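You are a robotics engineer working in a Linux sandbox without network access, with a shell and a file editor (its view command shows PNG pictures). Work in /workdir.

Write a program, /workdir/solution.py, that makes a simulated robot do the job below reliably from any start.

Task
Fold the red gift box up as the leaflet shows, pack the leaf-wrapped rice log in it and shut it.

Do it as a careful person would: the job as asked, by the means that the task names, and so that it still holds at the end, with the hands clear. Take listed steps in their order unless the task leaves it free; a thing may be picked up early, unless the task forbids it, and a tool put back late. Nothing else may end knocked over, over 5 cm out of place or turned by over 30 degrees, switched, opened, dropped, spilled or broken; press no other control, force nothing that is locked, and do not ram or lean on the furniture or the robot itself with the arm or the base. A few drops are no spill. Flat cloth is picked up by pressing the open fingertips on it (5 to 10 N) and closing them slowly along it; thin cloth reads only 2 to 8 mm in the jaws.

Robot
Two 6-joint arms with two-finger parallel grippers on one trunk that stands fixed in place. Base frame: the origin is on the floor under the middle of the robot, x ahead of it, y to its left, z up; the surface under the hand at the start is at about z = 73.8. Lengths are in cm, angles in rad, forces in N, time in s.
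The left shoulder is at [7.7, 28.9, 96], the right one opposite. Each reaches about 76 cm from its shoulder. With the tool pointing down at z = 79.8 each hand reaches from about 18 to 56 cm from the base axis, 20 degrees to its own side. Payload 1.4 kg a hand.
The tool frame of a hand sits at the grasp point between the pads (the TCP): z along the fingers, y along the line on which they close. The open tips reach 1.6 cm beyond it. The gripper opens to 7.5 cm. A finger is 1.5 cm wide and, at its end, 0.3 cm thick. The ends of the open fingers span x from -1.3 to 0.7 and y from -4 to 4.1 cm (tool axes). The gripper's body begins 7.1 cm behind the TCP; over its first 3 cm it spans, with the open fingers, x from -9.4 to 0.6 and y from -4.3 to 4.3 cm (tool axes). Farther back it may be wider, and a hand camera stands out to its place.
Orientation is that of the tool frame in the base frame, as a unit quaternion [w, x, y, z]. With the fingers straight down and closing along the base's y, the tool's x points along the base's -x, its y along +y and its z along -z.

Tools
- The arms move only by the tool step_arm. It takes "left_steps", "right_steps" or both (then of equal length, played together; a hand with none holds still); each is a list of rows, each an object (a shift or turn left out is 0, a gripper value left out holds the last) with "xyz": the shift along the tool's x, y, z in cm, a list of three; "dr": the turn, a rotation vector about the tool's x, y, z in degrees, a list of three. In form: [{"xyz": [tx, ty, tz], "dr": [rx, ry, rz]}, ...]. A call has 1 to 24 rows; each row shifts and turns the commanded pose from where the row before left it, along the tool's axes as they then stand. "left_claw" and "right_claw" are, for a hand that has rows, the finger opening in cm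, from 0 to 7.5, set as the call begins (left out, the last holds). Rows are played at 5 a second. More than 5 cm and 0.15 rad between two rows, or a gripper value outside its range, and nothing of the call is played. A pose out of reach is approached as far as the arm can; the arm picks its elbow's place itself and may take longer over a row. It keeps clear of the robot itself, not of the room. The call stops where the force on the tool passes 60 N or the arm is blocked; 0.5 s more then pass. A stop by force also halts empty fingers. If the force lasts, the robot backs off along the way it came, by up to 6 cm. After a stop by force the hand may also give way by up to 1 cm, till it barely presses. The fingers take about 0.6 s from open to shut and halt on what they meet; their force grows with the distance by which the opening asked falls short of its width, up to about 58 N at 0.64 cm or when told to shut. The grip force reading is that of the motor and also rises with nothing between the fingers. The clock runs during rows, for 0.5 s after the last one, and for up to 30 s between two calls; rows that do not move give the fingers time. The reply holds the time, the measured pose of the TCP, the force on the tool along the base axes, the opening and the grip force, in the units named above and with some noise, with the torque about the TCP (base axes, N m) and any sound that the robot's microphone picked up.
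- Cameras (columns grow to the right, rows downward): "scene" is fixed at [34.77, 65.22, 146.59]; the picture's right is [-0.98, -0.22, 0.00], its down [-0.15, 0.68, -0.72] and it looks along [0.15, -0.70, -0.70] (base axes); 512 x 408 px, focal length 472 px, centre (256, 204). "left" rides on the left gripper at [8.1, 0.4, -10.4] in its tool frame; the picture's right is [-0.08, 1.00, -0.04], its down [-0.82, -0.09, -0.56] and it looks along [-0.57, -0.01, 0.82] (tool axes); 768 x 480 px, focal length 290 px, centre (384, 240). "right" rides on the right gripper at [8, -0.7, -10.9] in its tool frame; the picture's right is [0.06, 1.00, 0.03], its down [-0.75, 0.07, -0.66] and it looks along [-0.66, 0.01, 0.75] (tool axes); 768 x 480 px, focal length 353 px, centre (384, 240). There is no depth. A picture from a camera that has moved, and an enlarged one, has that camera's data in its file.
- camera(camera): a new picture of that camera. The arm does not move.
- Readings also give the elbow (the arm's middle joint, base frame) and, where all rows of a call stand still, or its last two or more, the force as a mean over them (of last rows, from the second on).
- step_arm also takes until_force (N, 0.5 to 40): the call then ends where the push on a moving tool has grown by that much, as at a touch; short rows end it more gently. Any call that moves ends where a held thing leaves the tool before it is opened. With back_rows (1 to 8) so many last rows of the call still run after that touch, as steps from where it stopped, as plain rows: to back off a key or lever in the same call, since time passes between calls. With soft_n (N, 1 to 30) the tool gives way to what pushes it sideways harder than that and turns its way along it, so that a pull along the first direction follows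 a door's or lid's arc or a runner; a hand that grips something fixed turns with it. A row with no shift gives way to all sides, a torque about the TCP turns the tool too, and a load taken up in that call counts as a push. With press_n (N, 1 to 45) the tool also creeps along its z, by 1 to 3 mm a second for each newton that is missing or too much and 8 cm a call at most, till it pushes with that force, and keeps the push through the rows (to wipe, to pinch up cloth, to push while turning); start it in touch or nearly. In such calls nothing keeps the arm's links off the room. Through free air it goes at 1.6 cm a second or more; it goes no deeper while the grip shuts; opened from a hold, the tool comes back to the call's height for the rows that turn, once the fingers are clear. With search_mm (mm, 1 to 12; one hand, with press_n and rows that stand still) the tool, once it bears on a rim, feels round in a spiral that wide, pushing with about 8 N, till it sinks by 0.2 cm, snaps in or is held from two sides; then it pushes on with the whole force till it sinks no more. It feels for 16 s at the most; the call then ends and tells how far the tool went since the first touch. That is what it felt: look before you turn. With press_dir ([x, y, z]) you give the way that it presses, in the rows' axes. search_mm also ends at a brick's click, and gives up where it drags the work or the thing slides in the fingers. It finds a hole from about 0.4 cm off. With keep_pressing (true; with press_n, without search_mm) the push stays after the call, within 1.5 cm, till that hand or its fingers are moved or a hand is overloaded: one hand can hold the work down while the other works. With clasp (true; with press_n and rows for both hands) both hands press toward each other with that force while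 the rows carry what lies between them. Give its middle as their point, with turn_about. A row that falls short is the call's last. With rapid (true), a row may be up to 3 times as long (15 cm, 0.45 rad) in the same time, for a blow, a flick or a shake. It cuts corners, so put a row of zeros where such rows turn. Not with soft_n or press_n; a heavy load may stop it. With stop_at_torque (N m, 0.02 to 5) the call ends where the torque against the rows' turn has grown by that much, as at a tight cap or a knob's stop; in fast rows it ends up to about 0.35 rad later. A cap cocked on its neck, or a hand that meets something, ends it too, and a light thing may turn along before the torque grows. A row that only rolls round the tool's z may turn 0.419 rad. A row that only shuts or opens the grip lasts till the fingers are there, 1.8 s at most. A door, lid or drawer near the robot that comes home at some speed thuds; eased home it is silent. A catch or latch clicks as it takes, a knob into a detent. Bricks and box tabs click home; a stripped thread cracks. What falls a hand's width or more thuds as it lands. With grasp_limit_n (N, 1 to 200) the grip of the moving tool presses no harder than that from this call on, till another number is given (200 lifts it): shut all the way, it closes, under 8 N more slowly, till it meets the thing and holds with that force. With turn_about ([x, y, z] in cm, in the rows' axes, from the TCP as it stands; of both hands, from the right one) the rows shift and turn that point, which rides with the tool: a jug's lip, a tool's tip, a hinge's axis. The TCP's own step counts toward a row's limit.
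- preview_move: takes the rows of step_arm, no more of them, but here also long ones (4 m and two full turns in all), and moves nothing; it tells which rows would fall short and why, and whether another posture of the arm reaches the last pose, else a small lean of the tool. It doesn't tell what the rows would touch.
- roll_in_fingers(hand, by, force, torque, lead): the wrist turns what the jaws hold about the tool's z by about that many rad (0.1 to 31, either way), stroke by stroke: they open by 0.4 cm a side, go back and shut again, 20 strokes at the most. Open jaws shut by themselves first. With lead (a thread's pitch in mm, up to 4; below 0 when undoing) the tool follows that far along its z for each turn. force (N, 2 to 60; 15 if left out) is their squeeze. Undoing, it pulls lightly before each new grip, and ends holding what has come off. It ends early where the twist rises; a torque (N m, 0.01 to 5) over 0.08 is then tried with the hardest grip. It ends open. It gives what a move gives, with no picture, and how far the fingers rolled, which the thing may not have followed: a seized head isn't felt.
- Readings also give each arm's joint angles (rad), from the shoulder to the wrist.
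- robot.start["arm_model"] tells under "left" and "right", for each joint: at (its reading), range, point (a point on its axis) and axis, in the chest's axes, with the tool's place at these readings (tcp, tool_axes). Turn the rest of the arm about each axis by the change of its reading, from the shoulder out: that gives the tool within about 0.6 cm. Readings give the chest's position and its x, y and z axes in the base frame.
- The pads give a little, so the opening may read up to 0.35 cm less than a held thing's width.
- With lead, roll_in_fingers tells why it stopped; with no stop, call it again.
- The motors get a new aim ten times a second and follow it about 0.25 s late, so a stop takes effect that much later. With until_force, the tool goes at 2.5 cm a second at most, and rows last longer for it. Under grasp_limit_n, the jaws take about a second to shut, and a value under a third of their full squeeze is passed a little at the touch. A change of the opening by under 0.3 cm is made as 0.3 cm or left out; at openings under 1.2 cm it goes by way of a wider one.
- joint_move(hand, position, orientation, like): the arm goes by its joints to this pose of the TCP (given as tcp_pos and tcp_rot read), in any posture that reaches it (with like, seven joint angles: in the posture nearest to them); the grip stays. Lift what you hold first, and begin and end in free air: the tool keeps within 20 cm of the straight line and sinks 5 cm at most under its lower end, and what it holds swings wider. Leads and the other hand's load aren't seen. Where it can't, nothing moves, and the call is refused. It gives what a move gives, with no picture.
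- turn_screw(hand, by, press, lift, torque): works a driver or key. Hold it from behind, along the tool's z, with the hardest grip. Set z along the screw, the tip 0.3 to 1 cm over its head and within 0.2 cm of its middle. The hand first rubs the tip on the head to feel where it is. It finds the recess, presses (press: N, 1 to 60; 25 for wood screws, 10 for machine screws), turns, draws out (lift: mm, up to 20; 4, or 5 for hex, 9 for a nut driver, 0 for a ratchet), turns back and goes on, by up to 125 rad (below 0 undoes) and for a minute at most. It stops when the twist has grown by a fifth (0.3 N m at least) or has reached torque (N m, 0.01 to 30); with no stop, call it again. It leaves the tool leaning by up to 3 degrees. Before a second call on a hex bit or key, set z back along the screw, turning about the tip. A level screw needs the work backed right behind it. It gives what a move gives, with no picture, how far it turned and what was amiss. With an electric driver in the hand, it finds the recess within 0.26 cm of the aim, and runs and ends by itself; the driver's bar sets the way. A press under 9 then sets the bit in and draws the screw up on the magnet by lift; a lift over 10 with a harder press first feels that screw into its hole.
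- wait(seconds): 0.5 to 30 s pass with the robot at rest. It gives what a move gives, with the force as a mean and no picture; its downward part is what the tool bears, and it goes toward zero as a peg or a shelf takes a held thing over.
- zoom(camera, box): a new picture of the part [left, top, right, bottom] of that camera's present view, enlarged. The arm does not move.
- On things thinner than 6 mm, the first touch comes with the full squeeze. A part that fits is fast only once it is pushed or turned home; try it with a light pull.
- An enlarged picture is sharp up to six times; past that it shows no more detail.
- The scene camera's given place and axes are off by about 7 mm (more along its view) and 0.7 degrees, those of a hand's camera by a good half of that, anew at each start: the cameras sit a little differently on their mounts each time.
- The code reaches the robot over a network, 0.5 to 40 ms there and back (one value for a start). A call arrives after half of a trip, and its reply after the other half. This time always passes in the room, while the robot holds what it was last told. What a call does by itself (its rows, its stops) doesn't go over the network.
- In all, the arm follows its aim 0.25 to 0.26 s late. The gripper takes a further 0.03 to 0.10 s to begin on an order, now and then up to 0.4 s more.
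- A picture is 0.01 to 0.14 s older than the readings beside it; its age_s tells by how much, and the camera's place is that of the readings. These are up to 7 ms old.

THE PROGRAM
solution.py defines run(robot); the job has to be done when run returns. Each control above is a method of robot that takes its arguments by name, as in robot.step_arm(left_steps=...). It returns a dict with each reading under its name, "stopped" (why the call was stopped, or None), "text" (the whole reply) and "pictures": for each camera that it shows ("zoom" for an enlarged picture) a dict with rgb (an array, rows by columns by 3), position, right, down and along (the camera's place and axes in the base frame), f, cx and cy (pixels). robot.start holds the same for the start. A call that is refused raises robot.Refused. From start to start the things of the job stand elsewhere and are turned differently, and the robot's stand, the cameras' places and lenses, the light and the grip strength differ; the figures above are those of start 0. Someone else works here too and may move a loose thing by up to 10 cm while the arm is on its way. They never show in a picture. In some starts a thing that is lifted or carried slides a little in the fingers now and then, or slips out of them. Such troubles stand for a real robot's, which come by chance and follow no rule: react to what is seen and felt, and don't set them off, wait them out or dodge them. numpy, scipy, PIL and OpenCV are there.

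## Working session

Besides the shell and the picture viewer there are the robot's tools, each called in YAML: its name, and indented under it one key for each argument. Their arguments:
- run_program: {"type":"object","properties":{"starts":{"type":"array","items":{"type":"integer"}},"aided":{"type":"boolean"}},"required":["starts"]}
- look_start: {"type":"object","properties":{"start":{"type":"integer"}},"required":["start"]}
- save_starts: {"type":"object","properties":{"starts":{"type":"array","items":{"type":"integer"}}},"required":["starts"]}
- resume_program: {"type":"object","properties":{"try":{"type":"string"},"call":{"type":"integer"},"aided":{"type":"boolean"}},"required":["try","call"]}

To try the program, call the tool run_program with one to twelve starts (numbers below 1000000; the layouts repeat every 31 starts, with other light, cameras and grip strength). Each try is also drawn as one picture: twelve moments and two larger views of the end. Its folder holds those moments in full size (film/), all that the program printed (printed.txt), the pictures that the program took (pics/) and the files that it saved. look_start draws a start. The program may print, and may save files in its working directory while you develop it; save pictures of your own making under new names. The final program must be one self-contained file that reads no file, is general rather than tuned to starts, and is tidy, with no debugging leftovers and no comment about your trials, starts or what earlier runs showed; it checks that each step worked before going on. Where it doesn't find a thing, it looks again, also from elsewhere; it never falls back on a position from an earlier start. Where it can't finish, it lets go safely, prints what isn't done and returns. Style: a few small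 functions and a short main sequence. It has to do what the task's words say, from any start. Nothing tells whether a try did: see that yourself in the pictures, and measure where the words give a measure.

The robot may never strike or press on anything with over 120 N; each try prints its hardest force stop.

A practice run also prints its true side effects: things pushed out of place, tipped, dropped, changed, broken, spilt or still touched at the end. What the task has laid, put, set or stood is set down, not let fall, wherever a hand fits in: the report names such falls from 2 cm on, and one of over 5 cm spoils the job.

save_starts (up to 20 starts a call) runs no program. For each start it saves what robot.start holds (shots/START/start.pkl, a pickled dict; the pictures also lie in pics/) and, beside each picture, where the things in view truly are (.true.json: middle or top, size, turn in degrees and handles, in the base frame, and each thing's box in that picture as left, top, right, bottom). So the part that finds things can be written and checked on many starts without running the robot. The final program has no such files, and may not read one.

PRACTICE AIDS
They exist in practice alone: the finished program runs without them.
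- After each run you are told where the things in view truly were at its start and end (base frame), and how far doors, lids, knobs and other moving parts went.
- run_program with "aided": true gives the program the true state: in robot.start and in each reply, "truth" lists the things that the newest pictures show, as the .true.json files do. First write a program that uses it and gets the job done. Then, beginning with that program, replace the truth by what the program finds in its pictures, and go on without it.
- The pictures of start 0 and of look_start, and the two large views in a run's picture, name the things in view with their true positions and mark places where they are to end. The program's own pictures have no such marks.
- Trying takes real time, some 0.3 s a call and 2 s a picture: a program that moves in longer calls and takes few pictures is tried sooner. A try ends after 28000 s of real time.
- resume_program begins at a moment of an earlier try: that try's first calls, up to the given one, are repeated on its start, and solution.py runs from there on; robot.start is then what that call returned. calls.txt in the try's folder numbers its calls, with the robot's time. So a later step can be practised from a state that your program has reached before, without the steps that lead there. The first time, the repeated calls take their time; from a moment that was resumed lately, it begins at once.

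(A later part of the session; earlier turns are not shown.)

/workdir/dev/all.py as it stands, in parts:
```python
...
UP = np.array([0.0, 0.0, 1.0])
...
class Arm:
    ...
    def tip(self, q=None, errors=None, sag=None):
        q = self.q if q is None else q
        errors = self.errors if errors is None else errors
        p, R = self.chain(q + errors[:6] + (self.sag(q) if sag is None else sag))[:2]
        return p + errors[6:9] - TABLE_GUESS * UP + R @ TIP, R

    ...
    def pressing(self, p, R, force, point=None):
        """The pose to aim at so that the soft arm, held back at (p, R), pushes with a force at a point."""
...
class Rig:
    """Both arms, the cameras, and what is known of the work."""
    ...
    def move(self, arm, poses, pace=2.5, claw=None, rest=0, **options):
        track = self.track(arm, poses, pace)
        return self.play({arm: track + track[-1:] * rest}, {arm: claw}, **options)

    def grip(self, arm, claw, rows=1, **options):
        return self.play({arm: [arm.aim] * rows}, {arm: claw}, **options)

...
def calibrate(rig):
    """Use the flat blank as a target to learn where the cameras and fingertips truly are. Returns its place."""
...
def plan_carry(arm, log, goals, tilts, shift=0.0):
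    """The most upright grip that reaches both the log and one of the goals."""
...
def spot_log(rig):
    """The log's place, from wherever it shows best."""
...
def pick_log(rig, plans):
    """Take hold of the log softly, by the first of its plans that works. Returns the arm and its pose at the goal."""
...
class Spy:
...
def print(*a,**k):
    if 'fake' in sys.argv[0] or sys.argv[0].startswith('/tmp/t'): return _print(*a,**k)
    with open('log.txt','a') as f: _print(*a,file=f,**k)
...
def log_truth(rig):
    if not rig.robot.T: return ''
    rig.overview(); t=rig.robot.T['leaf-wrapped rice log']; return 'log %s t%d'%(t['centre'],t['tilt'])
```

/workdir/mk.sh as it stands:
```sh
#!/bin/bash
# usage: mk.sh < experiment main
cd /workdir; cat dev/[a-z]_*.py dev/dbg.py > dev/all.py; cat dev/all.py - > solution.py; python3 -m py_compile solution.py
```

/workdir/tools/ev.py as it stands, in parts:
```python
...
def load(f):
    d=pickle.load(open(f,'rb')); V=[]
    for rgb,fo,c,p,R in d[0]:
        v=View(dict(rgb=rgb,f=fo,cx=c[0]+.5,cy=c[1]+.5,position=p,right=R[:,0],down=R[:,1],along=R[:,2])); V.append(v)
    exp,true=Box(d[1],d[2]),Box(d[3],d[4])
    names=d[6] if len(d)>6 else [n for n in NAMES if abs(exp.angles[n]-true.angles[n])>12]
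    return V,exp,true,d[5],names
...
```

run_program:
  starts: [39,42]
  aided: true

```text
start 39: the program ran to its end; ended at 271 s after 212 calls; force stops 0; side effects: rice log broken; picture: runs/101_start39/film.png
truly, at the start (base frame, cm): red gift box middle [33.5, 9.3, 74.0], turned -85.0 degrees; leaf-wrapped rice log middle [54.9, -6.5, 76.1], turned -104.0 degrees; red gift box inside top [33.9, 9.3, 74.1], turned -85.0 degrees; glass with sweet milk middle [38.2, -46.9, 77.9], turned -87.0 degrees; red gift box left front ear middle [24.7, 19.6, 74.0], turned to -0.0 degrees (shut 90.0, open 0.0); red gift box left outer wall middle [32.4, 21.2, 74.0], turned to -0.0 degrees (shut 90.0, open 0.0); filter chamber middle [40.9, -37.7, 76.5], turned -86.0 degrees; red gift box left wall top middle [32.1, 24.2, 74.0], turned to -0.0 degrees (shut 90.0, open 0.0); red gift box front wall middle [25.6, 8.6, 74.0], turned to 0.0 degrees (shut 90.0, open 0.0); red gift box left inner wall middle [31.9, 27.2, 74.0], turned to -0.0 degrees (shut 90.0, open 0.0); red gift box left back ear middle [40.2, 21.0, 74.0], turned to 0.0 degrees (shut 90.0, open 0.0); red gift box back wall middle [41.4, 10.0, 74.0], turned to -0.0 degrees (shut 90.0, open 0.0); red gift box right front ear middle [26.7, -2.4, 74.0], turned to -0.0 degrees (shut 90.0, open 0.0); red gift box left lid wing middle [48.4, 21.0, 74.0], turned to 0.0 degrees (shut 90.0, open 0.0); red gift box right outer wall middle [34.5, -2.6, 74.0], turned to -0.0 degrees (shut 90.0, open 0.0); red gift box lid middle [49.2, 10.7, 74.0], turned to -0.0 degrees (shut 90.0, open 0.0)
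truly, at the end (base frame, cm): red gift box middle [33.5, 9.3, 74.0], turned -85.0 degrees; leaf-wrapped rice log middle [54.4, -7.9, 76.1], turned -105.0 degrees; red gift box inside top [33.9, 9.3, 74.1], turned -85.0 degrees; red gift box left inner wall middle [31.9, 27.2, 74.0], turned to -0.0 degrees (shut 90.0, open 0.0); red gift box left wall top middle [32.1, 24.2, 74.0], turned to -0.0 degrees (shut 90.0, open 0.0); red gift box left outer wall middle [32.4, 21.2, 74.0], turned to -0.0 degrees (shut 90.0, open 0.0); red gift box left front ear middle [24.7, 19.6, 74.0], turned to -0.0 degrees (shut 90.0, open 0.0); red gift box left back ear middle [40.2, 21.0, 74.0], turned to 0.0 degrees (shut 90.0, open 0.0); filter chamber middle [40.9, -37.7, 76.5], turned -86.0 degrees; red gift box front wall middle [25.6, 8.6, 74.0], turned to 0.0 degrees (shut 90.0, open 0.0); red gift box right inner wall middle [35.1, -8.7, 74.0], turned to -0.0 degrees (shut 90.0, open 0.0); glass with sweet milk middle [38.2, -46.9, 77.9], turned -87.0 degrees; red gift box back wall middle [41.4, 10.0, 74.0], turned to -0.0 degrees (shut 90.0, open 0.0); red gift box right wall top middle [34.8, -5.7, 74.0], turned to -0.0 degrees (shut 90.0, open 0.0); red gift box left lid wing middle [48.4, 21.0, 74.0], turned to 0.0 degrees (shut 90.0, open 0.0); red gift box right front ear middle [26.7, -2.4, 74.0], turned to -0.0 degrees (shut 90.0, open 0.0)
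truly, parts that move: red gift box left front ear turns from 90 (shut) to 0 (open) degrees: -0 at the start, -0 to -0 on the way, -0 at the end; red gift box left outer wall turns from 90 (shut) to 0 (open) degrees: -0 at the start, -0 to -0 on the way, -0 at the end; red gift box left wall top turns from 90 (shut) to 0 (open) degrees: -0 at the start, -0 to -0 on the way, -0 at the end; red gift box front wall turns from 90 (shut) to 0 (open) degrees: 0 at the start, 0 to 0 on the way, 0 at the end; red gift box left inner wall turns from 90 (shut) to 0 (open) degrees: -0 at the start, -0 to -0 on the way, -0 at the end; red gift box left back ear turns from 90 (shut) to 0 (open) degrees: 0 at the start, 0 to 0 on the way, 0 at the end; red gift box back wall turns from 90 (shut) to 0 (open) degrees: -0 at the start, -0 to -0 on the way, -0 at the end; red gift box right front ear turns from 90 (shut) to 0 (open) degrees: -0 at the start, -0 to -0 on the way, -0 at the end

start 42: the program ran to its end; ended at 392 s after 269 calls; force stops 0; side effects: rice log broken; picture: runs/101_start42/film.png
truly, at the start (base frame, cm): red gift box middle [40.0, 15.8, 74.1], turned -92.0 degrees; leaf-wrapped rice log middle [51.9, -12.9, 76.2], turned -5.0 degrees; red gift box inside top [40.4, 15.8, 74.2], turned -92.0 degrees; glass with sweet milk middle [33.7, -52.8, 78.4], turned -64.0 degrees; filter chamber middle [39.7, -34.9, 76.9], turned -110.0 degrees; red gift box front wall middle [32.1, 16.1, 74.1], turned to 0.0 degrees (shut 90.0, open 0.0); red gift box left front ear middle [32.6, 27.1, 74.1], turned to -0.0 degrees (shut 90.0, open 0.0); red gift box right front ear middle [31.9, 5.0, 74.1], turned to -0.0 degrees (shut 90.0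, open 0.0); filter plate middle [59.0, -44.0, 75.1], turned -49.0 degrees; red gift box left outer wall middle [40.4, 27.8, 74.1], turned to -0.0 degrees (shut 90.0, open 0.0); red gift box right outer wall middle [39.7, 3.9, 74.1], turned to -0.0 degrees (shut 90.0, open 0.0); red gift box left wall top middle [40.5, 30.9, 74.1], turned to -0.0 degrees (shut 90.0, open 0.0); red gift box right wall top middle [39.6, 0.8, 74.1], turned to -0.0 degrees (shut 90.0, open 0.0); red gift box back wall middle [48.0, 15.6, 74.1], turned to -0.0 degrees (shut 90.0, open 0.0); red gift box left inner wall middle [40.6, 33.9, 74.1], turned to -0.0 degrees (shut 90.0, open 0.0); red gift box right inner wall middle [39.5, -2.2, 74.1], turned to -0.0 degrees (shut 90.0, open 0.0)
truly, at the end (base frame, cm): red gift box middle [40.0, 15.8, 74.1], turned -92.0 degrees; leaf-wrapped rice log middle [50.5, -12.6, 76.2], turned -6.0 degrees; red gift box inside top [40.4, 15.8, 74.2], turned -92.0 degrees; red gift box left front ear middle [32.6, 27.1, 74.1], turned to -0.0 degrees (shut 90.0, open 0.0); red gift box front wall middle [32.1, 16.1, 74.1], turned to 0.0 degrees (shut 90.0, open 0.0); filter chamber middle [39.7, -34.9, 76.9], turned -110.0 degrees; red gift box left outer wall middle [40.4, 27.8, 74.1], turned to -0.0 degrees (shut 90.0, open 0.0); red gift box left wall top middle [40.5, 30.9, 74.1], turned to -0.0 degrees (shut 90.0, open 0.0); red gift box left inner wall middle [40.6, 33.9, 74.1], turned to -0.0 degrees (shut 90.0, open 0.0); red gift box left back ear middle [48.2, 26.6, 74.1], turned to 0.0 degrees (shut 90.0, open 0.0); red gift box right front ear middle [31.9, 5.0, 74.1], turned to -0.0 degrees (shut 90.0, open 0.0); red gift box back wall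 middle [48.0, 15.6, 74.1], turned to -0.0 degrees (shut 90.0, open 0.0); red gift box right outer wall middle [39.7, 3.9, 74.1], turned to -0.0 degrees (shut 90.0, open 0.0); glass with sweet milk middle [33.7, -52.8, 78.4], turned -64.0 degrees; red gift box right inner wall middle [39.5, -2.2, 74.1], turned to -0.0 degrees (shut 90.0, open 0.0); red gift box right wall top middle [39.6, 0.8, 74.1], turned to -0.0 degrees (shut 90.0, open 0.0)
truly, parts that move: red gift box front wall turns from 90 (shut) to 0 (open) degrees: 0 at the start, 0 to 0 on the way, 0 at the end; red gift box left front ear turns from 90 (shut) to 0 (open) degrees: -0 at the start, -0 to -0 on the way, -0 at the end; red gift box right front ear turns from 90 (shut) to 0 (open) degrees: -0 at the start, -0 to -0 on the way, -0 at the end; red gift box left outer wall turns from 90 (shut) to 0 (open) degrees: -0 at the start, -0 to -0 on the way, -0 at the end; red gift box right outer wall turns from 90 (shut) to 0 (open) degrees: -0 at the start, -0 to -0 on the way, -0 at the end; red gift box left wall top turns from 90 (shut) to 0 (open) degrees: -0 at the start, -0 to -0 on the way, -0 at the end; red gift box right wall top turns from 90 (shut) to 0 (open) degrees: -0 at the start, -0 to -0 on the way, -0 at the end; red gift box back wall turns from 90 (shut) to 0 (open) degrees: -0 at the start, -0 to -0 on the way, -0 at the end
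```

```bash
cd /workdir && for s in 39 42; do echo == $s; sed 's/ aim .*//; s/   !! .*/!!/' runs/101_start$s/log.txt | tr '\n' '~' | sed 's/!!~/! /g' | tr '~' '\n' | cut -c1-230; done
```

```text
== 39
! 4.30:4.29/0.2 3.98:4.00/0.8 ! 3.80:3.75/5.6 3.80:3.89/1.2 3.80:3.92/1.2 ! 3.80:3.75/5.8 4.30:4.21/0.3 ! 3.91:3.86/2.1 3.80:3.89/1.5 3.80:3.86/2.2 3.80:3.89/1.5 ! 3.80:3.83/0.1 4.30:4.21/0.4 3.91:3.92/0.4 3.80:3.73/0.1 3.80:3.83/
== 42
! 4.30:4.30/3.3 4.11:4.37/2.2 4.14:4.42/2.0 4.18:4.21/8.2 #57 up 4.21 7.7 log [52.0, -12.9, 81.0] t1 tip [ 51.15 -14.06   5.14]
! 4.30:4.30/3.6 4.12:4.45/1.5 4.19:4.26/5.0 4.13:4.40/1.9 4.16:4.30/4.0 4.13:4.43/2.1 ! 4.30:4.30/4.5 4.15:4.43/1.2 4.16:4.34/3.5 4.15:4.45/1.2 4.18:4.21/7.4 #105 up 4.21 7.5 log [52.0, -12.8, 80.9] t1 tip [ 51.22 -14.06   5.08]
! 4.30:4.30/3.9 4.13:4.45/1.7 4.20:4.46/1.6 4.20:4.34/3.3 4.15:4.38/2.8 4.17:4.22/6.4 ! #134 up 4.19 3.4 log [52.1, -12.9, 80.8] t2 tip [ 51.3  -14.15   5.16]
4.30:4.19/3.7 4.01:4.30/1.6 ! 4.04:4.02/0.0 3.80:3.82/0.0 3.80:3.73/0.3 3.80:3.74/0.5 4.30:4.19/0.1 3.88:3.81/0.2 3.80:3.81/0.1 3.80:3.73/0.8 3.80:3.74/0.9 3.80:3.76/1.1 4.30:4.35/0.0 4.04:4.06/0.1 3.80:3.78/0.0 3.80:3.78/0.1 3.80
```

```bash
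cd /workdir && cat > /tmp/grip4.py <<'E'
@guarded
def run(robot):
    for lim,a,b,n in ((200,4.85,4.4,110),(2,4.94,4.3,110),(2,4.6,4.4,60),(200,5.3,4.25,40)):
        D=[]
        for k in range(n):
            r0=robot.step_arm(right_steps=[{"xyz":[0,0,-0.02]},{},{}],right_claw=a,left_steps=[{"xyz":[0,0,-0.02]},{},{}],left_claw=a,grasp_limit_n=200)
            r=robot.step_arm(right_steps=[{"xyz":[0,0,0.02]}],right_claw=b,left_steps=[{"xyz":[0,0,0.02]}],left_claw=b,grasp_limit_n=lim)
            r2=robot.wait(seconds=0.5)
            for h in ('left','right'): D.append((r['time']-r0['time'],*(x[h+'_grip_width'] for x in (r0,r,r2))))
        D=np.array(D); print(lim,a,b); print(np.percentile(D,[0,2,10,50,90,98,100],axis=0).T)
        print(D[(abs(D[:,2]-np.median(D[:,2]))>0.2)|(abs(D[:,3]-b)>0.2)][:12].T)
E
./mk.sh < /tmp/grip4.py
```

```text
(no output)
```

run_program:
  starts: [39]
  aided: true

```text
start 39: the program ran to its end; ended at 1018 s after 960 calls; force stops 0; side effects: none; picture: runs/102_start39/film.png
truly, at the start (base frame, cm): red gift box middle [33.5, 9.3, 74.0], turned -85.0 degrees; leaf-wrapped rice log middle [54.9, -6.5, 76.1], turned -104.0 degrees; red gift box inside top [33.9, 9.3, 74.1], turned -85.0 degrees; glass with sweet milk middle [38.2, -46.9, 77.9], turned -87.0 degrees; red gift box left front ear middle [24.7, 19.6, 74.0], turned to -0.0 degrees (shut 90.0, open 0.0); red gift box left outer wall middle [32.4, 21.2, 74.0], turned to -0.0 degrees (shut 90.0, open 0.0); filter chamber middle [40.9, -37.7, 76.5], turned -86.0 degrees; red gift box left wall top middle [32.1, 24.2, 74.0], turned to -0.0 degrees (shut 90.0, open 0.0); red gift box front wall middle [25.6, 8.6, 74.0], turned to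 0.0 degrees (shut 90.0, open 0.0); red gift box left inner wall middle [31.9, 27.2, 74.0], turned to -0.0 degrees (shut 90.0, open 0.0); red gift box left back ear middle [40.2, 21.0, 74.0], turned to 0.0 degrees (shut 90.0, open 0.0); red gift box back wall middle [41.4, 10.0, 74.0], turned to -0.0 degrees (shut 90.0, open 0.0); red gift box right front ear middle [26.7, -2.4, 74.0], turned to -0.0 degrees (shut 90.0, open 0.0); red gift box left lid wing middle [48.4, 21.0, 74.0], turned to 0.0 degrees (shut 90.0, open 0.0); red gift box right outer wall middle [34.5, -2.6, 74.0], turned to -0.0 degrees (shut 90.0, open 0.0); red gift box lid middle [49.2, 10.7, 74.0], turned to -0.0 degrees (shut 90.0, open 0.0)
truly, at the end (base frame, cm): red gift box middle [33.5, 9.3, 74.0], turned -85.0 degrees; leaf-wrapped rice log middle [54.9, -6.5, 76.1], turned -104.0 degrees; red gift box inside top [33.9, 9.3, 74.1], turned -85.0 degrees; glass with sweet milk middle [38.2, -46.9, 77.9], turned -87.0 degrees; red gift box left front ear middle [24.7, 19.6, 74.0], turned to -0.0 degrees (shut 90.0, open 0.0); red gift box left outer wall middle [32.4, 21.2, 74.0], turned to -0.0 degrees (shut 90.0, open 0.0); filter chamber middle [40.9, -37.7, 76.5], turned -86.0 degrees; red gift box left wall top middle [32.1, 24.2, 74.0], turned to -0.0 degrees (shut 90.0, open 0.0); red gift box front wall middle [25.6, 8.6, 74.0], turned to 0.0 degrees (shut 90.0, open 0.0); red gift box left inner wall middle [31.9, 27.2, 74.0], turned to -0.0 degrees (shut 90.0, open 0.0); red gift box left back ear middle [40.2, 21.0, 74.0], turned to 0.0 degrees (shut 90.0, open 0.0); red gift box back wall middle [41.4, 10.0, 74.0], turned to -0.0 degrees (shut 90.0, open 0.0); red gift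 box right front ear middle [26.7, -2.4, 74.0], turned to -0.0 degrees (shut 90.0, open 0.0); red gift box left lid wing middle [48.4, 21.0, 74.0], turned to 0.0 degrees (shut 90.0, open 0.0); red gift box right outer wall middle [34.5, -2.6, 74.0], turned to -0.0 degrees (shut 90.0, open 0.0); red gift box lid middle [49.2, 10.7, 74.0], turned to -0.0 degrees (shut 90.0, open 0.0)
truly, parts that move: red gift box left front ear turns from 90 (shut) to 0 (open) degrees: -0 at the start, -0 to -0 on the way, -0 at the end; red gift box left outer wall turns from 90 (shut) to 0 (open) degrees: -0 at the start, -0 to -0 on the way, -0 at the end; red gift box left wall top turns from 90 (shut) to 0 (open) degrees: -0 at the start, -0 to -0 on the way, -0 at the end; red gift box front wall turns from 90 (shut) to 0 (open) degrees: 0 at the start, 0 to 0 on the way, 0 at the end; red gift box left inner wall turns from 90 (shut) to 0 (open) degrees: -0 at the start, -0 to -0 on the way, -0 at the end; red gift box left back ear turns from 90 (shut) to 0 (open) degrees: 0 at the start, 0 to 0 on the way, 0 at the end; red gift box back wall turns from 90 (shut) to 0 (open) degrees: -0 at the start, -0 to -0 on the way, -0 at the end; red gift box right front ear turns from 90 (shut) to 0 (open) degrees: -0 at the start, -0 to -0 on the way, -0 at the end
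```

```bash
cd /workdir && cat runs/102_start39/log.txt
```

```text
200 4.85 4.4
[[0.7  0.7  0.7  0.9  1.   1.   1.1 ]
 [4.89 4.89 4.89 4.89 4.89 4.89 4.89]
 [4.4  4.4  4.4  4.4  4.4  4.4  4.4 ]
 [4.4  4.4  4.4  4.4  4.4  4.4  4.4 ]]
[]
2 4.94 4.3
[[0.7  0.7  0.7  0.9  1.   1.   1.2 ]
 [4.89 4.89 4.91 4.94 4.97 5.   5.  ]
 [4.08 4.08 4.24 4.32 4.37 4.39 4.4 ]
 [4.08 4.08 4.24 4.32 4.37 4.39 4.4 ]]
[[0.9  0.9  1.   0.9  0.9  0.9  0.9 ]
 [4.97 5.   5.   5.   5.   5.   5.  ]
 [4.08 4.08 4.08 4.08 4.08 4.08 4.1 ]
 [4.08 4.08 4.08 4.08 4.08 4.08 4.1 ]]
2 4.6 4.4
[[0.7  0.7  0.7  1.2  1.3  1.3  1.3 ]
 [4.48 4.48 4.48 4.59 4.62 4.67 4.67]
 [4.19 4.2  4.21 4.3  4.48 4.51 4.51]
 [4.19 4.2  4.21 4.3  4.48 4.5  4.51]]
[[1.2  1.2  1.2  1.3  1.2  1.3  1.3  1.2 ]
 [4.62 4.51 4.59 4.59 4.59 4.59 4.48 4.59]
 [4.51 4.51 4.51 4.51 4.51 4.21 4.19 4.19]
 [4.21 4.51 4.21 4.21 4.21 4.19 4.19 4.19]]
200 5.3 4.25
[[0.7  0.7  0.9  0.9  1.   1.18 1.3 ]
 [5.29 5.29 5.29 5.29 5.29 5.29 5.29]
 [4.29 4.29 4.29 4.29 4.29 4.29 4.29]
 [4.29 4.29 4.29 4.29 4.29 4.29 4.29]]
[]
```

```bash
cd /workdir && cat > /tmp/grip5.py <<'E'
@guarded
def run(robot):
    global close_softly
    rig=Rig(Spy(robot)); RIG[:]=[rig]
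    n=int(os.getcwd().split('start')[-1])
    calibrate(rig); spot=spot_log(rig)
    close_softly=lambda rig,arm: True
    arm,(p,R)=pick_log(rig,lambda log:[(rig.right,plan_carry(rig.right,log,[spot],(0,10,-10,20,-20)))])
    out=[]
    def snap():
        p=robot.camera(camera='right')['pictures']['right']; return p.get('age_s'),p['rgb'][360:].copy()
    for o in (7.0,6.4,5.8,5.2):
        r=robot.step_arm(right_steps=[{}]*3,right_claw=o); out.append(('cal',r['right_grip_width'],[snap()]))
    M=[(4.25,3.5)]*18 if n==42 else [(0,1)]*7+[(0,4.5)]*11
    for k,(target,lim) in enumerate(M):
        robot.step_arm(right_steps=[{"xyz":[0,0,-0.02]},{},{}],right_claw=6.3+0.05*(k%6),grasp_limit_n=200)
        r=robot.step_arm(right_steps=[{"xyz":[0,0,0.02]}],right_claw=target,grasp_limit_n=lim)
        time.sleep(max(0,(r['right_grip_width']-4.9)/1.5))
        S=[]
        for _ in range(24): S.append(snap()); time.sleep(0.05)
        r2=robot.wait(seconds=0.5)
        out.append(((target,lim),(round(r2['time']-r['time'],1),r2['right_grip_width'],r2['right_grip_force']),S))
    robot.step_arm(right_steps=[{}],right_claw=7.5,grasp_limit_n=200)
    pickle.dump(out,open('trace.pkl','wb'))
E
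./mk.sh < /tmp/grip5.py
cat > /tmp/tr2.py <<'E'
import pickle,numpy as np,sys,cv2
out=pickle.load(open('runs/%s/trace.pkl'%sys.argv[1],'rb'))
ref=out[3][2][0][1]; 
def best():
    res=[]
    for x in range(40,700,20):
        for y in (10,40,70):
            t=ref[y:y+40,x:x+40]; c=[]
            for k,o,s in out[:4]:
                m=cv2.matchTemplate(s[0][1],t,cv2.TM_CCOEFF_NORMED); _,v,_,l=cv2.minMaxLoc(m); c.append((l[0],o,v))
            c=np.array(c); f=np.polyfit(c[:,1],c[:,0],1)
            if abs(f[0])>12 and abs(np.polyval(f,c[:,1])-c[:,0]).max()<1.2: res.append((c[:,2].min(),x,y,f))
    return max(res,key=lambda r:r[0])
v,x,y,f=best(); print(v,x,y,f); t=ref[y:y+40,x:x+40]
def op(im):
    m=cv2.matchTemplate(im[:,max(x-80,0):x+120],t,cv2.TM_CCOEFF_NORMED); l=cv2.minMaxLoc(m)[3]; r=m[l[1]]; i=min(max(l[0],1),len(r)-2)
    return (max(x-80,0)+i+0.5*(r[i-1]-r[i+1])/(r[i-1]-2*r[i]+r[i+1])-f[1])/f[0]
for k,o,S in out[4:]:
    a=[op(s[1]) for s in S]; s=''; last=9
    for w in a: s+=' %.2f'%w if abs(w-last)>0.035 else '.'; last=w if abs(w-last)>0.035 else last
    print(k,o,s)
E
```

```text
(no output)
```

run_program:
  starts: [42,11]
  aided: true

```text
start 42: the program ran to its end; ended at 175 s after 540 calls; force stops 0; side effects: rice log broken; the hand isn't clear of rice log; picture: runs/103_start42/film.png
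truly, at the start (base frame, cm): red gift box middle [40.0, 15.8, 74.1], turned -92.0 degrees; leaf-wrapped rice log middle [51.9, -12.9, 76.2], turned -5.0 degrees; red gift box inside top [40.4, 15.8, 74.2], turned -92.0 degrees; glass with sweet milk middle [33.7, -52.8, 78.4], turned -64.0 degrees; filter chamber middle [39.7, -34.9, 76.9], turned -110.0 degrees; red gift box front wall middle [32.1, 16.1, 74.1], turned to 0.0 degrees (shut 90.0, open 0.0); red gift box left front ear middle [32.6, 27.1, 74.1], turned to -0.0 degrees (shut 90.0, open 0.0); red gift box right front ear middle [31.9, 5.0, 74.1], turned to -0.0 degrees (shut 90.0, open 0.0); filter plate middle [59.0, -44.0, 75.1], turned -49.0 degrees; red gift box left outer wall middle [40.4, 27.8, 74.1], turned to -0.0 degrees (shut 90.0, open 0.0); red gift box right outer wall middle [39.7, 3.9, 74.1], turned to -0.0 degrees (shut 90.0, open 0.0); red gift box left wall top middle [40.5, 30.9, 74.1], turned to -0.0 degrees (shut 90.0, open 0.0); red gift box right wall top middle [39.6, 0.8, 74.1], turned to -0.0 degrees (shut 90.0, open 0.0); red gift box back wall middle [48.0, 15.6, 74.1], turned to -0.0 degrees (shut 90.0, open 0.0); red gift box left inner wall middle [40.6, 33.9, 74.1], turned to -0.0 degrees (shut 90.0, open 0.0); red gift box right inner wall middle [39.5, -2.2, 74.1], turned to -0.0 degrees (shut 90.0, open 0.0)
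truly, at the end (base frame, cm): red gift box middle [40.0, 15.8, 74.1], turned -92.0 degrees; leaf-wrapped rice log middle [51.7, -12.9, 76.2], turned -6.0 degrees; red gift box inside top [40.4, 15.8, 74.2], turned -92.0 degrees; red gift box right inner wall middle [39.5, -2.2, 74.1], turned to -0.0 degrees (shut 90.0, open 0.0); red gift box right back ear middle [47.5, 4.5, 74.1], turned to 0.0 degrees (shut 90.0, open 0.0); red gift box right wall top middle [39.6, 0.8, 74.1], turned to -0.0 degrees (shut 90.0, open 0.0); red gift box right lid wing middle [55.6, 5.0, 74.1], turned to 0.0 degrees (shut 90.0, open 0.0); red gift box right outer wall middle [39.7, 3.9, 74.1], turned to -0.0 degrees (shut 90.0, open 0.0); filter chamber middle [39.7, -34.9, 76.9], turned -110.0 degrees; red gift box right front ear middle [31.9, 5.0, 74.1], turned to -0.0 degrees (shut 90.0, open 0.0); red gift box left front ear middle [32.6, 27.1, 74.1], turned to -0.0 degrees (shut 90.0, open 0.0); red gift box lid middle [55.8, 15.3, 74.1], turned to -0.0 degrees (shut 90.0, open 0.0); red gift box back wall middle [48.0, 15.6, 74.1], turned to -0.0 degrees (shut 90.0, open 0.0); red gift box front wall middle [32.1, 16.1, 74.1], turned to 0.0 degrees (shut 90.0, open 0.0); red gift box left outer wall middle [40.4, 27.8, 74.1], turned to -0.0 degrees (shut 90.0, open 0.0); red gift box tuck flap middle [63.3, 15.1, 74.1], turned to -0.0 degrees (shut 90.0, open 0.0)
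truly, parts that move: red gift box front wall turns from 90 (shut) to 0 (open) degrees: 0 at the start, 0 to 0 on the way, 0 at the end; red gift box left front ear turns from 90 (shut) to 0 (open) degrees: -0 at the start, -0 to -0 on the way, -0 at the end; red gift box right front ear turns from 90 (shut) to 0 (open) degrees: -0 at the start, -0 to -0 on the way, -0 at the end; red gift box left outer wall turns from 90 (shut) to 0 (open) degrees: -0 at the start, -0 to -0 on the way, -0 at the end; red gift box right outer wall turns from 90 (shut) to 0 (open) degrees: -0 at the start, -0 to -0 on the way, -0 at the end; red gift box left wall top turns from 90 (shut) to 0 (open) degrees: -0 at the start, -0 to -0 on the way, -0 at the end; red gift box right wall top turns from 90 (shut) to 0 (open) degrees: -0 at the start, -0 to -0 on the way, -0 at the end; red gift box back wall turns from 90 (shut) to 0 (open) degrees: -0 at the start, -0 to -0 on the way, -0 at the end

start 11: the program ran to its end; ended at 192 s after 540 calls; force stops 0; side effects: the hand isn't clear of rice log; picture: runs/103_start11/film.png
truly, at the start (base frame, cm): red gift box middle [40.0, 15.8, 74.1], turned -92.0 degrees; leaf-wrapped rice log middle [51.9, -12.9, 76.2], turned -5.0 degrees; red gift box inside top [40.4, 15.8, 74.2], turned -92.0 degrees; glass with sweet milk middle [33.7, -52.8, 78.4], turned -64.0 degrees; filter chamber middle [39.7, -34.9, 76.9], turned -110.0 degrees; red gift box left front ear middle [32.6, 27.1, 74.1], turned to -0.0 degrees (shut 90.0, open 0.0); red gift box left outer wall middle [40.4, 27.8, 74.1], turned to -0.0 degrees (shut 90.0, open 0.0); red gift box left wall top middle [40.5, 30.9, 74.1], turned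 to -0.0 degrees (shut 90.0, open 0.0); red gift box left inner wall middle [40.6, 33.9, 74.1], turned to -0.0 degrees (shut 90.0, open 0.0); red gift box front wall middle [32.1, 16.1, 74.1], turned to 0.0 degrees (shut 90.0, open 0.0); red gift box left back ear middle [48.2, 26.6, 74.1], turned to 0.0 degrees (shut 90.0, open 0.0); red gift box back wall middle [48.0, 15.6, 74.1], turned to -0.0 degrees (shut 90.0, open 0.0); red gift box left lid wing middle [56.3, 25.7, 74.1], turned to 0.0 degrees (shut 90.0, open 0.0); red gift box right front ear middle [31.9, 5.0, 74.1], turned to -0.0 degrees (shut 90.0, open 0.0); red gift box right outer wall middle [39.7, 3.9, 74.1], turned to -0.0 degrees (shut 90.0, open 0.0); red gift box lid middle [55.8, 15.3, 74.1], turned to -0.0 degrees (shut 90.0, open 0.0)
truly, at the end (base frame, cm): red gift box middle [40.0, 15.8, 74.1], turned -92.0 degrees; leaf-wrapped rice log middle [51.5, -12.9, 76.2], turned -6.0 degrees; red gift box inside top [40.4, 15.8, 74.2], turned -92.0 degrees; red gift box right inner wall middle [39.5, -2.2, 74.1], turned to -0.0 degrees (shut 90.0, open 0.0); red gift box right back ear middle [47.5, 4.5, 74.1], turned to 0.0 degrees (shut 90.0, open 0.0); red gift box right lid wing middle [55.6, 5.0, 74.1], turned to 0.0 degrees (shut 90.0, open 0.0); red gift box right wall top middle [39.6, 0.8, 74.1], turned to -0.0 degrees (shut 90.0, open 0.0); red gift box right outer wall middle [39.7, 3.9, 74.1], turned to -0.0 degrees (shut 90.0, open 0.0); filter chamber middle [39.7, -34.9, 76.9], turned -110.0 degrees; red gift box right front ear middle [31.9, 5.0, 74.1], turned to -0.0 degrees (shut 90.0, open 0.0); red gift box left front ear middle [32.6, 27.1, 74.1], turned to -0.0 degrees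 (shut 90.0, open 0.0); red gift box lid middle [55.8, 15.3, 74.1], turned to -0.0 degrees (shut 90.0, open 0.0); red gift box back wall middle [48.0, 15.6, 74.1], turned to -0.0 degrees (shut 90.0, open 0.0); red gift box front wall middle [32.1, 16.1, 74.1], turned to 0.0 degrees (shut 90.0, open 0.0); red gift box tuck flap middle [63.3, 15.1, 74.1], turned to -0.0 degrees (shut 90.0, open 0.0); red gift box left outer wall middle [40.4, 27.8, 74.1], turned to -0.0 degrees (shut 90.0, open 0.0)
truly, parts that move: red gift box left front ear turns from 90 (shut) to 0 (open) degrees: -0 at the start, -0 to -0 on the way, -0 at the end; red gift box left outer wall turns from 90 (shut) to 0 (open) degrees: -0 at the start, -0 to -0 on the way, -0 at the end; red gift box left wall top turns from 90 (shut) to 0 (open) degrees: -0 at the start, -0 to -0 on the way, -0 at the end; red gift box left inner wall turns from 90 (shut) to 0 (open) degrees: -0 at the start, -0 to -0 on the way, -0 at the end; red gift box front wall turns from 90 (shut) to 0 (open) degrees: 0 at the start, 0 to 0 on the way, 0 at the end; red gift box left back ear turns from 90 (shut) to 0 (open) degrees: 0 at the start, 0 to 0 on the way, 0 at the end; red gift box back wall turns from 90 (shut) to 0 (open) degrees: -0 at the start, -0 to -0 on the way, -0 at the end; red gift box left lid wing turns from 90 (shut) to 0 (open) degrees: 0 at the start, 0 to 0 on the way, 0 at the end
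```

```bash
cd /workdir && python3 /tmp/tr2.py 103_start42; python3 /tmp/tr2.py 103_start11
```

```text
0.979767382144928 300 10 [-12.08749041 362.98369148]
(4.25, 3.5) (2.6, 4.26, 5.6)  4.24.......................
(4.25, 3.5) (2.6, 4.34, 2.8)  4.34.......................
(4.25, 3.5) (2.7, 4.32, 2.0)  4.38.......................
(4.25, 3.5) (2.6, 4.34, 3.0)  4.33.......................
(4.25, 3.5) (2.6, 4.27, 4.7)  4.27.......................
(4.25, 3.5) (2.6, 4.3, 3.8)  4.29.......................
(4.25, 3.5) (2.6, 4.26, 6.3)  4.24.......................
(4.25, 3.5) (2.6, 4.34, 3.2)  4.33.......................
(4.25, 3.5) (2.6, 4.34, 3.1)  4.33.......................
(4.25, 3.5) (2.6, 4.34, 3.1)  4.32.......................
(4.25, 3.5) (2.6, 4.27, 5.2)  4.27.......................
(4.25, 3.5) (2.6, 4.29, 3.9)  4.29.......................
(4.25, 3.5) (2.6, 4.34, 2.4)  4.35.......................
(4.25, 3.5) (2.6, 4.27, 5.4)  4.26.......................
(4.25, 3.5) (2.5, 4.29, 4.2)  4.28.......................
(4.25, 3.5) (2.6, 4.27, 0.0)  4.27 4.21 4.06 3.90 3.64 3.59. 4.19 4.27...............
(4.25, 3.5) (2.5, 4.1, 0.1)  4.08.......................
(4.25, 3.5) (2.6, 4.19, 0.1)  4.19.......................
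0.988996684551239 460 10 [ 12.72954281 393.88161273]
(0, 1) (3.5, 4.52, 1.3)  4.48.......................
(0, 1) (3.4, 4.54, 1.0)  4.48.......................
(0, 1) (3.5, 4.39, 3.7)  4.33. 4.40 4.33....................
(0, 1) (3.5, 4.45, 1.7)  4.41.......................
(0, 1) (3.4, 4.47, 1.7)  4.41.......................
(0, 1) (3.5, 4.5, 1.2)  4.41............... 4.48. 4.41 4.48 4.41 4.48 4.41.
(0, 1) (3.4, 4.52, 0.5)  4.48.......................
(0, 4.5) (3.5, 4.36, 4.5)  4.25.......................
(0, 4.5) (3.5, 4.36, 4.4)  4.33...... 4.25................
(0, 4.5) (3.4, 4.41, 2.5)  4.33 4.40 4.33....... 4.40. 4.33. 4.41 4.33.. 4.41 4.33 4.40. 4.33 4.40
(0, 4.5) (3.5, 4.29, 6.3)  4.25.......................
(0, 4.5) (3.4, 4.32, 5.4)  4.25.......................
(0, 4.5) (3.4, 4.34, 5.2)  4.25.......................
(0, 4.5) (3.4, 4.36, 5.0)  4.25.......................
(0, 4.5) (3.4, 4.36, 4.0)  4.33... 4.25...................
(0, 4.5) (3.4, 4.41, 3.2)  4.33.......................
(0, 4.5) (3.5, 4.38, 3.8)  4.33.......................
(0, 4.5) (3.4, 4.32, 5.4)  4.25.......................
```

```bash
cd /workdir && cat > /tmp/grip6.py <<'E'
@guarded
def run(robot):
    global close_softly
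    rig=Rig(Spy(robot)); RIG[:]=[rig]
    n=int(os.getcwd().split('start')[-1])
    calibrate(rig); spot=spot_log(rig)
    close_softly=lambda rig,arm: True
    arm,_=pick_log(rig,lambda log:[(rig.right,plan_carry(rig.right,log,[spot],(0,10,-10,20,-20)))])
    p,R=arm.tip(); print(p,R[:,2])
    def rd(): print('%.2f/%.1f z%.1f F%.0f'%(arm.opening,arm.squeeze,arm.tip()[0][2],arm.force[2]),end=' | ')
    for k in range(14):
        lim=200 if k>=7 else 7
        rig.grip(arm,5.0,10,grasp_limit_n=5)
        rig.grip(arm,5.5,grasp_limit_n=200)
        rig.move(arm,[(p-4.5*R[:,2],R)],1.2)
        rig.grip(arm,4.22 if n==42 else 4.08,grasp_limit_n=200); print(lim,arm.opening,end=': ')
        rig.move(arm,[(p-1.5*R[:,2],R)],0.5,grasp_limit_n=lim); rd()
        rig.move(arm,[(p,R)],0.5); rd()
        if arm.tip()[0][2]>1.6: rig.move(arm,[arm.pressing(p,R,3*R[:,2])],0.5); rd()
        rig.move(arm,[(p+4*UP,R)],1.2,rest=3); rd(); print(log_truth(rig))
        if arm.squeeze>2: rig.move(arm,[(p,R)],1.2)
        rig.grip(arm,6.5,grasp_limit_n=200); rig.move(arm,[(p,R)],1.2)
E
./mk.sh < /tmp/grip6.py
```

```text
(no output)
```

run_program:
  starts: [42,39]
  aided: true

```text
start 42: the program ran to its end; ended at 297 s after 221 calls; force stops 0; side effects: the hand isn't clear of rice log; picture: runs/104_start42/film.png
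truly, at the start (base frame, cm): red gift box middle [40.0, 15.8, 74.1], turned -92.0 degrees; leaf-wrapped rice log middle [51.9, -12.9, 76.2], turned -5.0 degrees; red gift box inside top [40.4, 15.8, 74.2], turned -92.0 degrees; glass with sweet milk middle [33.7, -52.8, 78.4], turned -64.0 degrees; filter chamber middle [39.7, -34.9, 76.9], turned -110.0 degrees; red gift box front wall middle [32.1, 16.1, 74.1], turned to 0.0 degrees (shut 90.0, open 0.0); red gift box left front ear middle [32.6, 27.1, 74.1], turned to -0.0 degrees (shut 90.0, open 0.0); red gift box right front ear middle [31.9, 5.0, 74.1], turned to -0.0 degrees (shut 90.0, open 0.0); filter plate middle [59.0, -44.0, 75.1], turned -49.0 degrees; red gift box left outer wall middle [40.4, 27.8, 74.1], turned to -0.0 degrees (shut 90.0, open 0.0); red gift box right outer wall middle [39.7, 3.9, 74.1], turned to -0.0 degrees (shut 90.0, open 0.0); red gift box left wall top middle [40.5, 30.9, 74.1], turned to -0.0 degrees (shut 90.0, open 0.0); red gift box right wall top middle [39.6, 0.8, 74.1], turned to -0.0 degrees (shut 90.0, open 0.0); red gift box back wall middle [48.0, 15.6, 74.1], turned to -0.0 degrees (shut 90.0, open 0.0); red gift box left inner wall middle [40.6, 33.9, 74.1], turned to -0.0 degrees (shut 90.0, open 0.0); red gift box right inner wall middle [39.5, -2.2, 74.1], turned to -0.0 degrees (shut 90.0, open 0.0)
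truly, at the end (base frame, cm): red gift box middle [40.0, 15.8, 74.1], turned -92.0 degrees; leaf-wrapped rice log middle [52.0, -13.1, 76.1], turned -7.0 degrees; red gift box inside top [40.4, 15.8, 74.2], turned -92.0 degrees; red gift box right inner wall middle [39.5, -2.2, 74.1], turned to -0.0 degrees (shut 90.0, open 0.0); red gift box right back ear middle [47.5, 4.5, 74.1], turned to 0.0 degrees (shut 90.0, open 0.0); red gift box right wall top middle [39.6, 0.8, 74.1], turned to -0.0 degrees (shut 90.0, open 0.0); red gift box right lid wing middle [55.6, 5.0, 74.1], turned to 0.0 degrees (shut 90.0, open 0.0); red gift box right outer wall middle [39.7, 3.9, 74.1], turned to -0.0 degrees (shut 90.0, open 0.0); filter chamber middle [39.7, -34.9, 76.9], turned -110.0 degrees; red gift box right front ear middle [31.9, 5.0, 74.1], turned to -0.0 degrees (shut 90.0, open 0.0); red gift box left front ear middle [32.6, 27.1, 74.1], turned to -0.0 degrees (shut 90.0, open 0.0); red gift box lid middle [55.8, 15.3, 74.1], turned to -0.0 degrees (shut 90.0, open 0.0); red gift box back wall middle [48.0, 15.6, 74.1], turned to -0.0 degrees (shut 90.0, open 0.0); red gift box front wall middle [32.1, 16.1, 74.1], turned to 0.0 degrees (shut 90.0, open 0.0); red gift box left outer wall middle [40.4, 27.8, 74.1], turned to -0.0 degrees (shut 90.0, open 0.0); red gift box left wall top middle [40.5, 30.9, 74.1], turned to -0.0 degrees (shut 90.0, open 0.0)
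truly, parts that move: red gift box front wall turns from 90 (shut) to 0 (open) degrees: 0 at the start, 0 to 0 on the way, 0 at the end; red gift box left front ear turns from 90 (shut) to 0 (open) degrees: -0 at the start, -0 to -0 on the way, -0 at the end; red gift box right front ear turns from 90 (shut) to 0 (open) degrees: -0 at the start, -0 to -0 on the way, -0 at the end; red gift box left outer wall turns from 90 (shut) to 0 (open) degrees: -0 at the start, -0 to -0 on the way, -0 at the end; red gift box right outer wall turns from 90 (shut) to 0 (open) degrees: -0 at the start, -0 to -0 on the way, -0 at the end; red gift box left wall top turns from 90 (shut) to 0 (open) degrees: -0 at the start, -0 to -0 on the way, -0 at the end; red gift box right wall top turns from 90 (shut) to 0 (open) degrees: -0 at the start, -0 to -0 on the way, -0 at the end; red gift box back wall turns from 90 (shut) to 0 (open) degrees: -0 at the start, -0 to -0 on the way, -0 at the end

start 39: the program ran to its end; ended at 274 s after 199 calls; force stops 0; side effects: the hand isn't clear of rice log; picture: runs/104_start39/film.png
truly, at the start (base frame, cm): red gift box middle [33.5, 9.3, 74.0], turned -85.0 degrees; leaf-wrapped rice log middle [54.9, -6.5, 76.1], turned -104.0 degrees; red gift box inside top [33.9, 9.3, 74.1], turned -85.0 degrees; glass with sweet milk middle [38.2, -46.9, 77.9], turned -87.0 degrees; red gift box left front ear middle [24.7, 19.6, 74.0], turned to -0.0 degrees (shut 90.0, open 0.0); red gift box left outer wall middle [32.4, 21.2, 74.0], turned to -0.0 degrees (shut 90.0, open 0.0); filter chamber middle [40.9, -37.7, 76.5], turned -86.0 degrees; red gift box left wall top middle [32.1, 24.2, 74.0], turned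 to -0.0 degrees (shut 90.0, open 0.0); red gift box front wall middle [25.6, 8.6, 74.0], turned to 0.0 degrees (shut 90.0, open 0.0); red gift box left inner wall middle [31.9, 27.2, 74.0], turned to -0.0 degrees (shut 90.0, open 0.0); red gift box left back ear middle [40.2, 21.0, 74.0], turned to 0.0 degrees (shut 90.0, open 0.0); red gift box back wall middle [41.4, 10.0, 74.0], turned to -0.0 degrees (shut 90.0, open 0.0); red gift box right front ear middle [26.7, -2.4, 74.0], turned to -0.0 degrees (shut 90.0, open 0.0); red gift box left lid wing middle [48.4, 21.0, 74.0], turned to 0.0 degrees (shut 90.0, open 0.0); red gift box right outer wall middle [34.5, -2.6, 74.0], turned to -0.0 degrees (shut 90.0, open 0.0); red gift box lid middle [49.2, 10.7, 74.0], turned to -0.0 degrees (shut 90.0, open 0.0)
truly, at the end (base frame, cm): red gift box middle [33.5, 9.3, 74.0], turned -85.0 degrees; leaf-wrapped rice log middle [55.3, -6.5, 76.1], turned -100.0 degrees; red gift box inside top [33.9, 9.3, 74.1], turned -85.0 degrees; red gift box right lid wing middle [50.2, 0.3, 74.0], turned to 0.0 degrees (shut 90.0, open 0.0); red gift box right back ear middle [42.2, -1.1, 74.0], turned to 0.0 degrees (shut 90.0, open 0.0); red gift box tuck flap middle [56.7, 11.3, 74.0], turned to -0.0 degrees (shut 90.0, open 0.0); red gift box lid middle [49.2, 10.7, 74.0], turned to -0.0 degrees (shut 90.0, open 0.0); red gift box right inner wall middle [35.1, -8.7, 74.0], turned to -0.0 degrees (shut 90.0, open 0.0); red gift box right wall top middle [34.8, -5.7, 74.0], turned to -0.0 degrees (shut 90.0, open 0.0); red gift box right outer wall middle [34.5, -2.6, 74.0], turned to -0.0 degrees (shut 90.0, open 0.0); red gift box back wall middle [41.4, 10.0, 74.0],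 turned to -0.0 degrees (shut 90.0, open 0.0); red gift box left inner wall middle [31.9, 27.2, 74.0], turned to -0.0 degrees (shut 90.0, open 0.0); red gift box left wall top middle [32.1, 24.2, 74.0], turned to -0.0 degrees (shut 90.0, open 0.0); red gift box left outer wall middle [32.4, 21.2, 74.0], turned to -0.0 degrees (shut 90.0, open 0.0); red gift box left front ear middle [24.7, 19.6, 74.0], turned to -0.0 degrees (shut 90.0, open 0.0); red gift box right front ear middle [26.7, -2.4, 74.0], turned to -0.0 degrees (shut 90.0, open 0.0)
truly, parts that move: red gift box left front ear turns from 90 (shut) to 0 (open) degrees: -0 at the start, -0 to -0 on the way, -0 at the end; red gift box left outer wall turns from 90 (shut) to 0 (open) degrees: -0 at the start, -0 to -0 on the way, -0 at the end; red gift box left wall top turns from 90 (shut) to 0 (open) degrees: -0 at the start, -0 to -0 on the way, -0 at the end; red gift box front wall turns from 90 (shut) to 0 (open) degrees: 0 at the start, 0 to 0 on the way, 0 at the end; red gift box left inner wall turns from 90 (shut) to 0 (open) degrees: -0 at the start, -0 to -0 on the way, -0 at the end; red gift box left back ear turns from 90 (shut) to 0 (open) degrees: 0 at the start, 0 to 0 on the way, 0 at the end; red gift box back wall turns from 90 (shut) to 0 (open) degrees: -0 at the start, -0 to -0 on the way, -0 at the end; red gift box right front ear turns from 90 (shut) to 0 (open) degrees: -0 at the start, -0 to -0 on the way, -0 at the end
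```

```bash
cd /workdir && for s in 42 39; do echo == $s; sed 's/   !! .*/!!/' runs/104_start$s/log.txt | tr '\n' '~' | sed 's/!!~/! /g' | tr '~' '\n' | cut -c1-200; done
```

```text
== 42
[ 50.99 -13.99   0.71] [ 0. -0. -1.]
7 4.22: 4.22/0.7 z3.0 F4 | 4.26/2.4 z2.8 F7 | 4.24/3.0 z2.8 F11 | 4.18/0.1 z4.8 F-1 | log [52.2, -13.0, 76.2] t0
7 4.19: 4.21/1.5 z3.1 F4 | 4.24/3.2 z2.8 F13 | 4.26/3.3 z2.7 F11 | ! 4.19/0.0 z4.9 F-1 | log [52.2, -12.9, 76.2] t0
7 4.19: 4.22/0.6 z3.1 F4 | 4.24/2.5 z2.8 F7 | 4.26/3.5 z2.8 F11 | ! 4.19/0.0 z4.7 F-1 | log [52.2, -12.9, 76.2] t0
7 4.19: 4.22/1.1 z3.1 F4 | 4.24/2.1 z2.9 F6 | 4.26/2.8 z2.7 F9 | ! 4.19/0.0 z4.9 F-0 | log [52.2, -12.8, 76.2] t0
7 4.21: 4.22/1.1 z3.1 F2 | 4.26/1.8 z2.9 F7 | 4.27/2.5 z2.7 F10 | ! 4.19/0.1 z4.6 F-2 | log [52.2, -12.8, 76.2] t0
7 4.19: 4.21/0.4 z3.1 F3 | 4.24/2.3 z2.9 F8 | 4.26/3.0 z2.8 F11 | ! 4.19/0.1 z4.9 F-0 | log [52.3, -12.8, 76.2] t0
7 4.21: 4.22/0.5 z3.1 F6 | 4.26/2.3 z2.9 F6 | 4.30/4.9 z2.1 F7 | 4.29/3.9 z3.9 F-3 | log [51.2, -13.1, 77.9] t1
200 4.21: 4.22/1.5 z3.0 F7 | 4.26/1.7 z2.9 F8 | 4.27/3.2 z2.7 F10 | ! 4.21/0.1 z4.7 F-2 | log [52.1, -13.3, 76.2] t0
200 4.21: 4.22/1.3 z3.0 F3 | 4.26/1.7 z2.9 F8 | 4.06/2.9 z2.7 F10 | 4.34/0.0 z4.7 F-1 | log [52.4, -13.2, 76.1] t1
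200 4.24: 4.27/1.4 z2.9 F3 | 4.22/2.2 z2.7 F7 | 4.24/2.6 z2.6 F10 | 4.19/0.0 z4.8 F-1 | log [52.2, -13.2, 76.1] t1
200 4.19: 4.21/0.9 z2.9 F8 | 4.22/2.1 z2.7 F6 | 4.24/2.2 z2.6 F9 | 4.19/0.2 z4.7 F-1 | log [52.1, -13.2, 76.1] t1
200 4.19: 4.21/0.5 z3.0 F4 | 4.24/2.4 z2.7 F8 | 4.27/3.4 z2.6 F10 | ! 4.19/0.1 z4.6 F-1 | log [52.2, -13.2, 76.1] t1
200 4.21: 4.22/0.1 z3.0 F4 | 4.24/2.1 z2.7 F6 | 4.27/2.8 z2.6 F10 | 4.21/0.1 z4.7 F-1 | log [52.1, -13.1, 76.1] t1
200 4.22: 4.22/0.8 z3.0 F2 | 4.26/2.7 z2.7 F8 | 4.27/3.1 z2.6 F10 | 4.22/0.0 z5.0 F-1 | log [52.0, -13.1, 76.1] t1
== 39
[54.93 -7.24  0.9 ] [ 0.48 -0.12 -0.87]
7 4.1: 4.10/0.1 z3.6 F3 | 4.08/2.1 z3.4 F5 | 4.10/3.5 z3.3 F7 | 4.05/0.0 z5.0 F-1 | log [54.9, -6.4, 76.1] t0
7 4.05: 4.08/0.7 z3.6 F3 | 4.08/1.2 z3.4 F6 | 4.10/2.8 z3.2 F8 | 4.05/0.0 z4.9 F-2 | log [54.9, -6.4, 76.1] t0
7 4.1: 4.13/1.2 z3.5 F5 | 4.08/2.0 z3.4 F4 | 4.10/2.9 z3.3 F7 | 4.05/0.1 z4.8 F-2 | log [54.9, -6.5, 76.1] t0
7 4.05: 4.05/0.8 z3.6 F3 | 4.08/2.0 z3.3 F7 | 4.10/3.2 z3.3 F7 | 4.05/0.1 z4.9 F-1 | log [55.0, -6.4, 76.1] t0
7 4.05: 4.08/1.1 z3.5 F5 | 4.08/2.0 z3.4 F6 | 4.10/2.5 z3.3 F7 | 4.05/0.2 z4.8 F-2 | log [55.1, -6.3, 76.1] t0
7 4.05: 4.08/0.3 z3.6 F4 | 4.10/2.2 z3.4 F6 | 4.13/3.2 z3.3 F8 | 4.05/0.2 z4.6 F-1 | log [55.1, -6.4, 76.1] t0
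7 4.08: 4.08/0.5 z3.5 F3 | 4.13/2.6 z3.3 F6 | 4.13/3.5 z3.3 F8 | 4.08/0.1 z4.9 F-0 | log [55.1, -6.4, 76.1] t0
200 4.08: 4.10/1.0 z3.6 F3 | 4.13/1.6 z3.4 F6 | 4.13/2.7 z3.3 F8 | 4.05/0.0 z4.7 F-1 | log [55.3, -6.4, 76.1] t0
200 4.08: 4.08/1.0 z3.5 F4 | 4.10/1.8 z3.3 F6 | 4.13/3.1 z3.3 F8 | 4.08/0.0 z4.5 F-2 | log [55.3, -6.5, 76.1] t0
200 4.08: 4.08/0.6 z3.6 F3 | 4.13/2.6 z3.3 F7 | 4.13/3.8 z3.2 F9 | 4.08/0.0 z4.7 F-1 | log [55.3, -6.4, 76.1] t0
200 4.08: 4.10/0.9 z3.5 F3 | 4.08/2.0 z3.4 F7 | 4.10/3.3 z3.3 F8 | 4.02/0.0 z4.7 F-1 | log [55.3, -6.4, 76.1] t0
200 4.05: 4.08/2.2 z3.5 F5 | 4.10/1.9 z3.3 F7 | 4.13/3.6 z3.3 F8 | 4.05/0.0 z4.7 F-1 | log [55.2, -6.5, 76.1] t0
200 4.08: 4.08/0.4 z3.5 F4 | 4.10/2.1 z3.3 F6 | 4.13/2.8 z3.3 F6 | 4.05/0.1 z4.6 F-0 | log [55.3, -6.4, 76.1] t0
200 4.08: 4.08/1.5 z3.5 F4 | 4.13/1.9 z3.3 F5 | 4.13/3.2 z3.2 F8 | 4.08/0.1 z4.5 F-1 | log [55.3, -6.5, 76.1] t0
```

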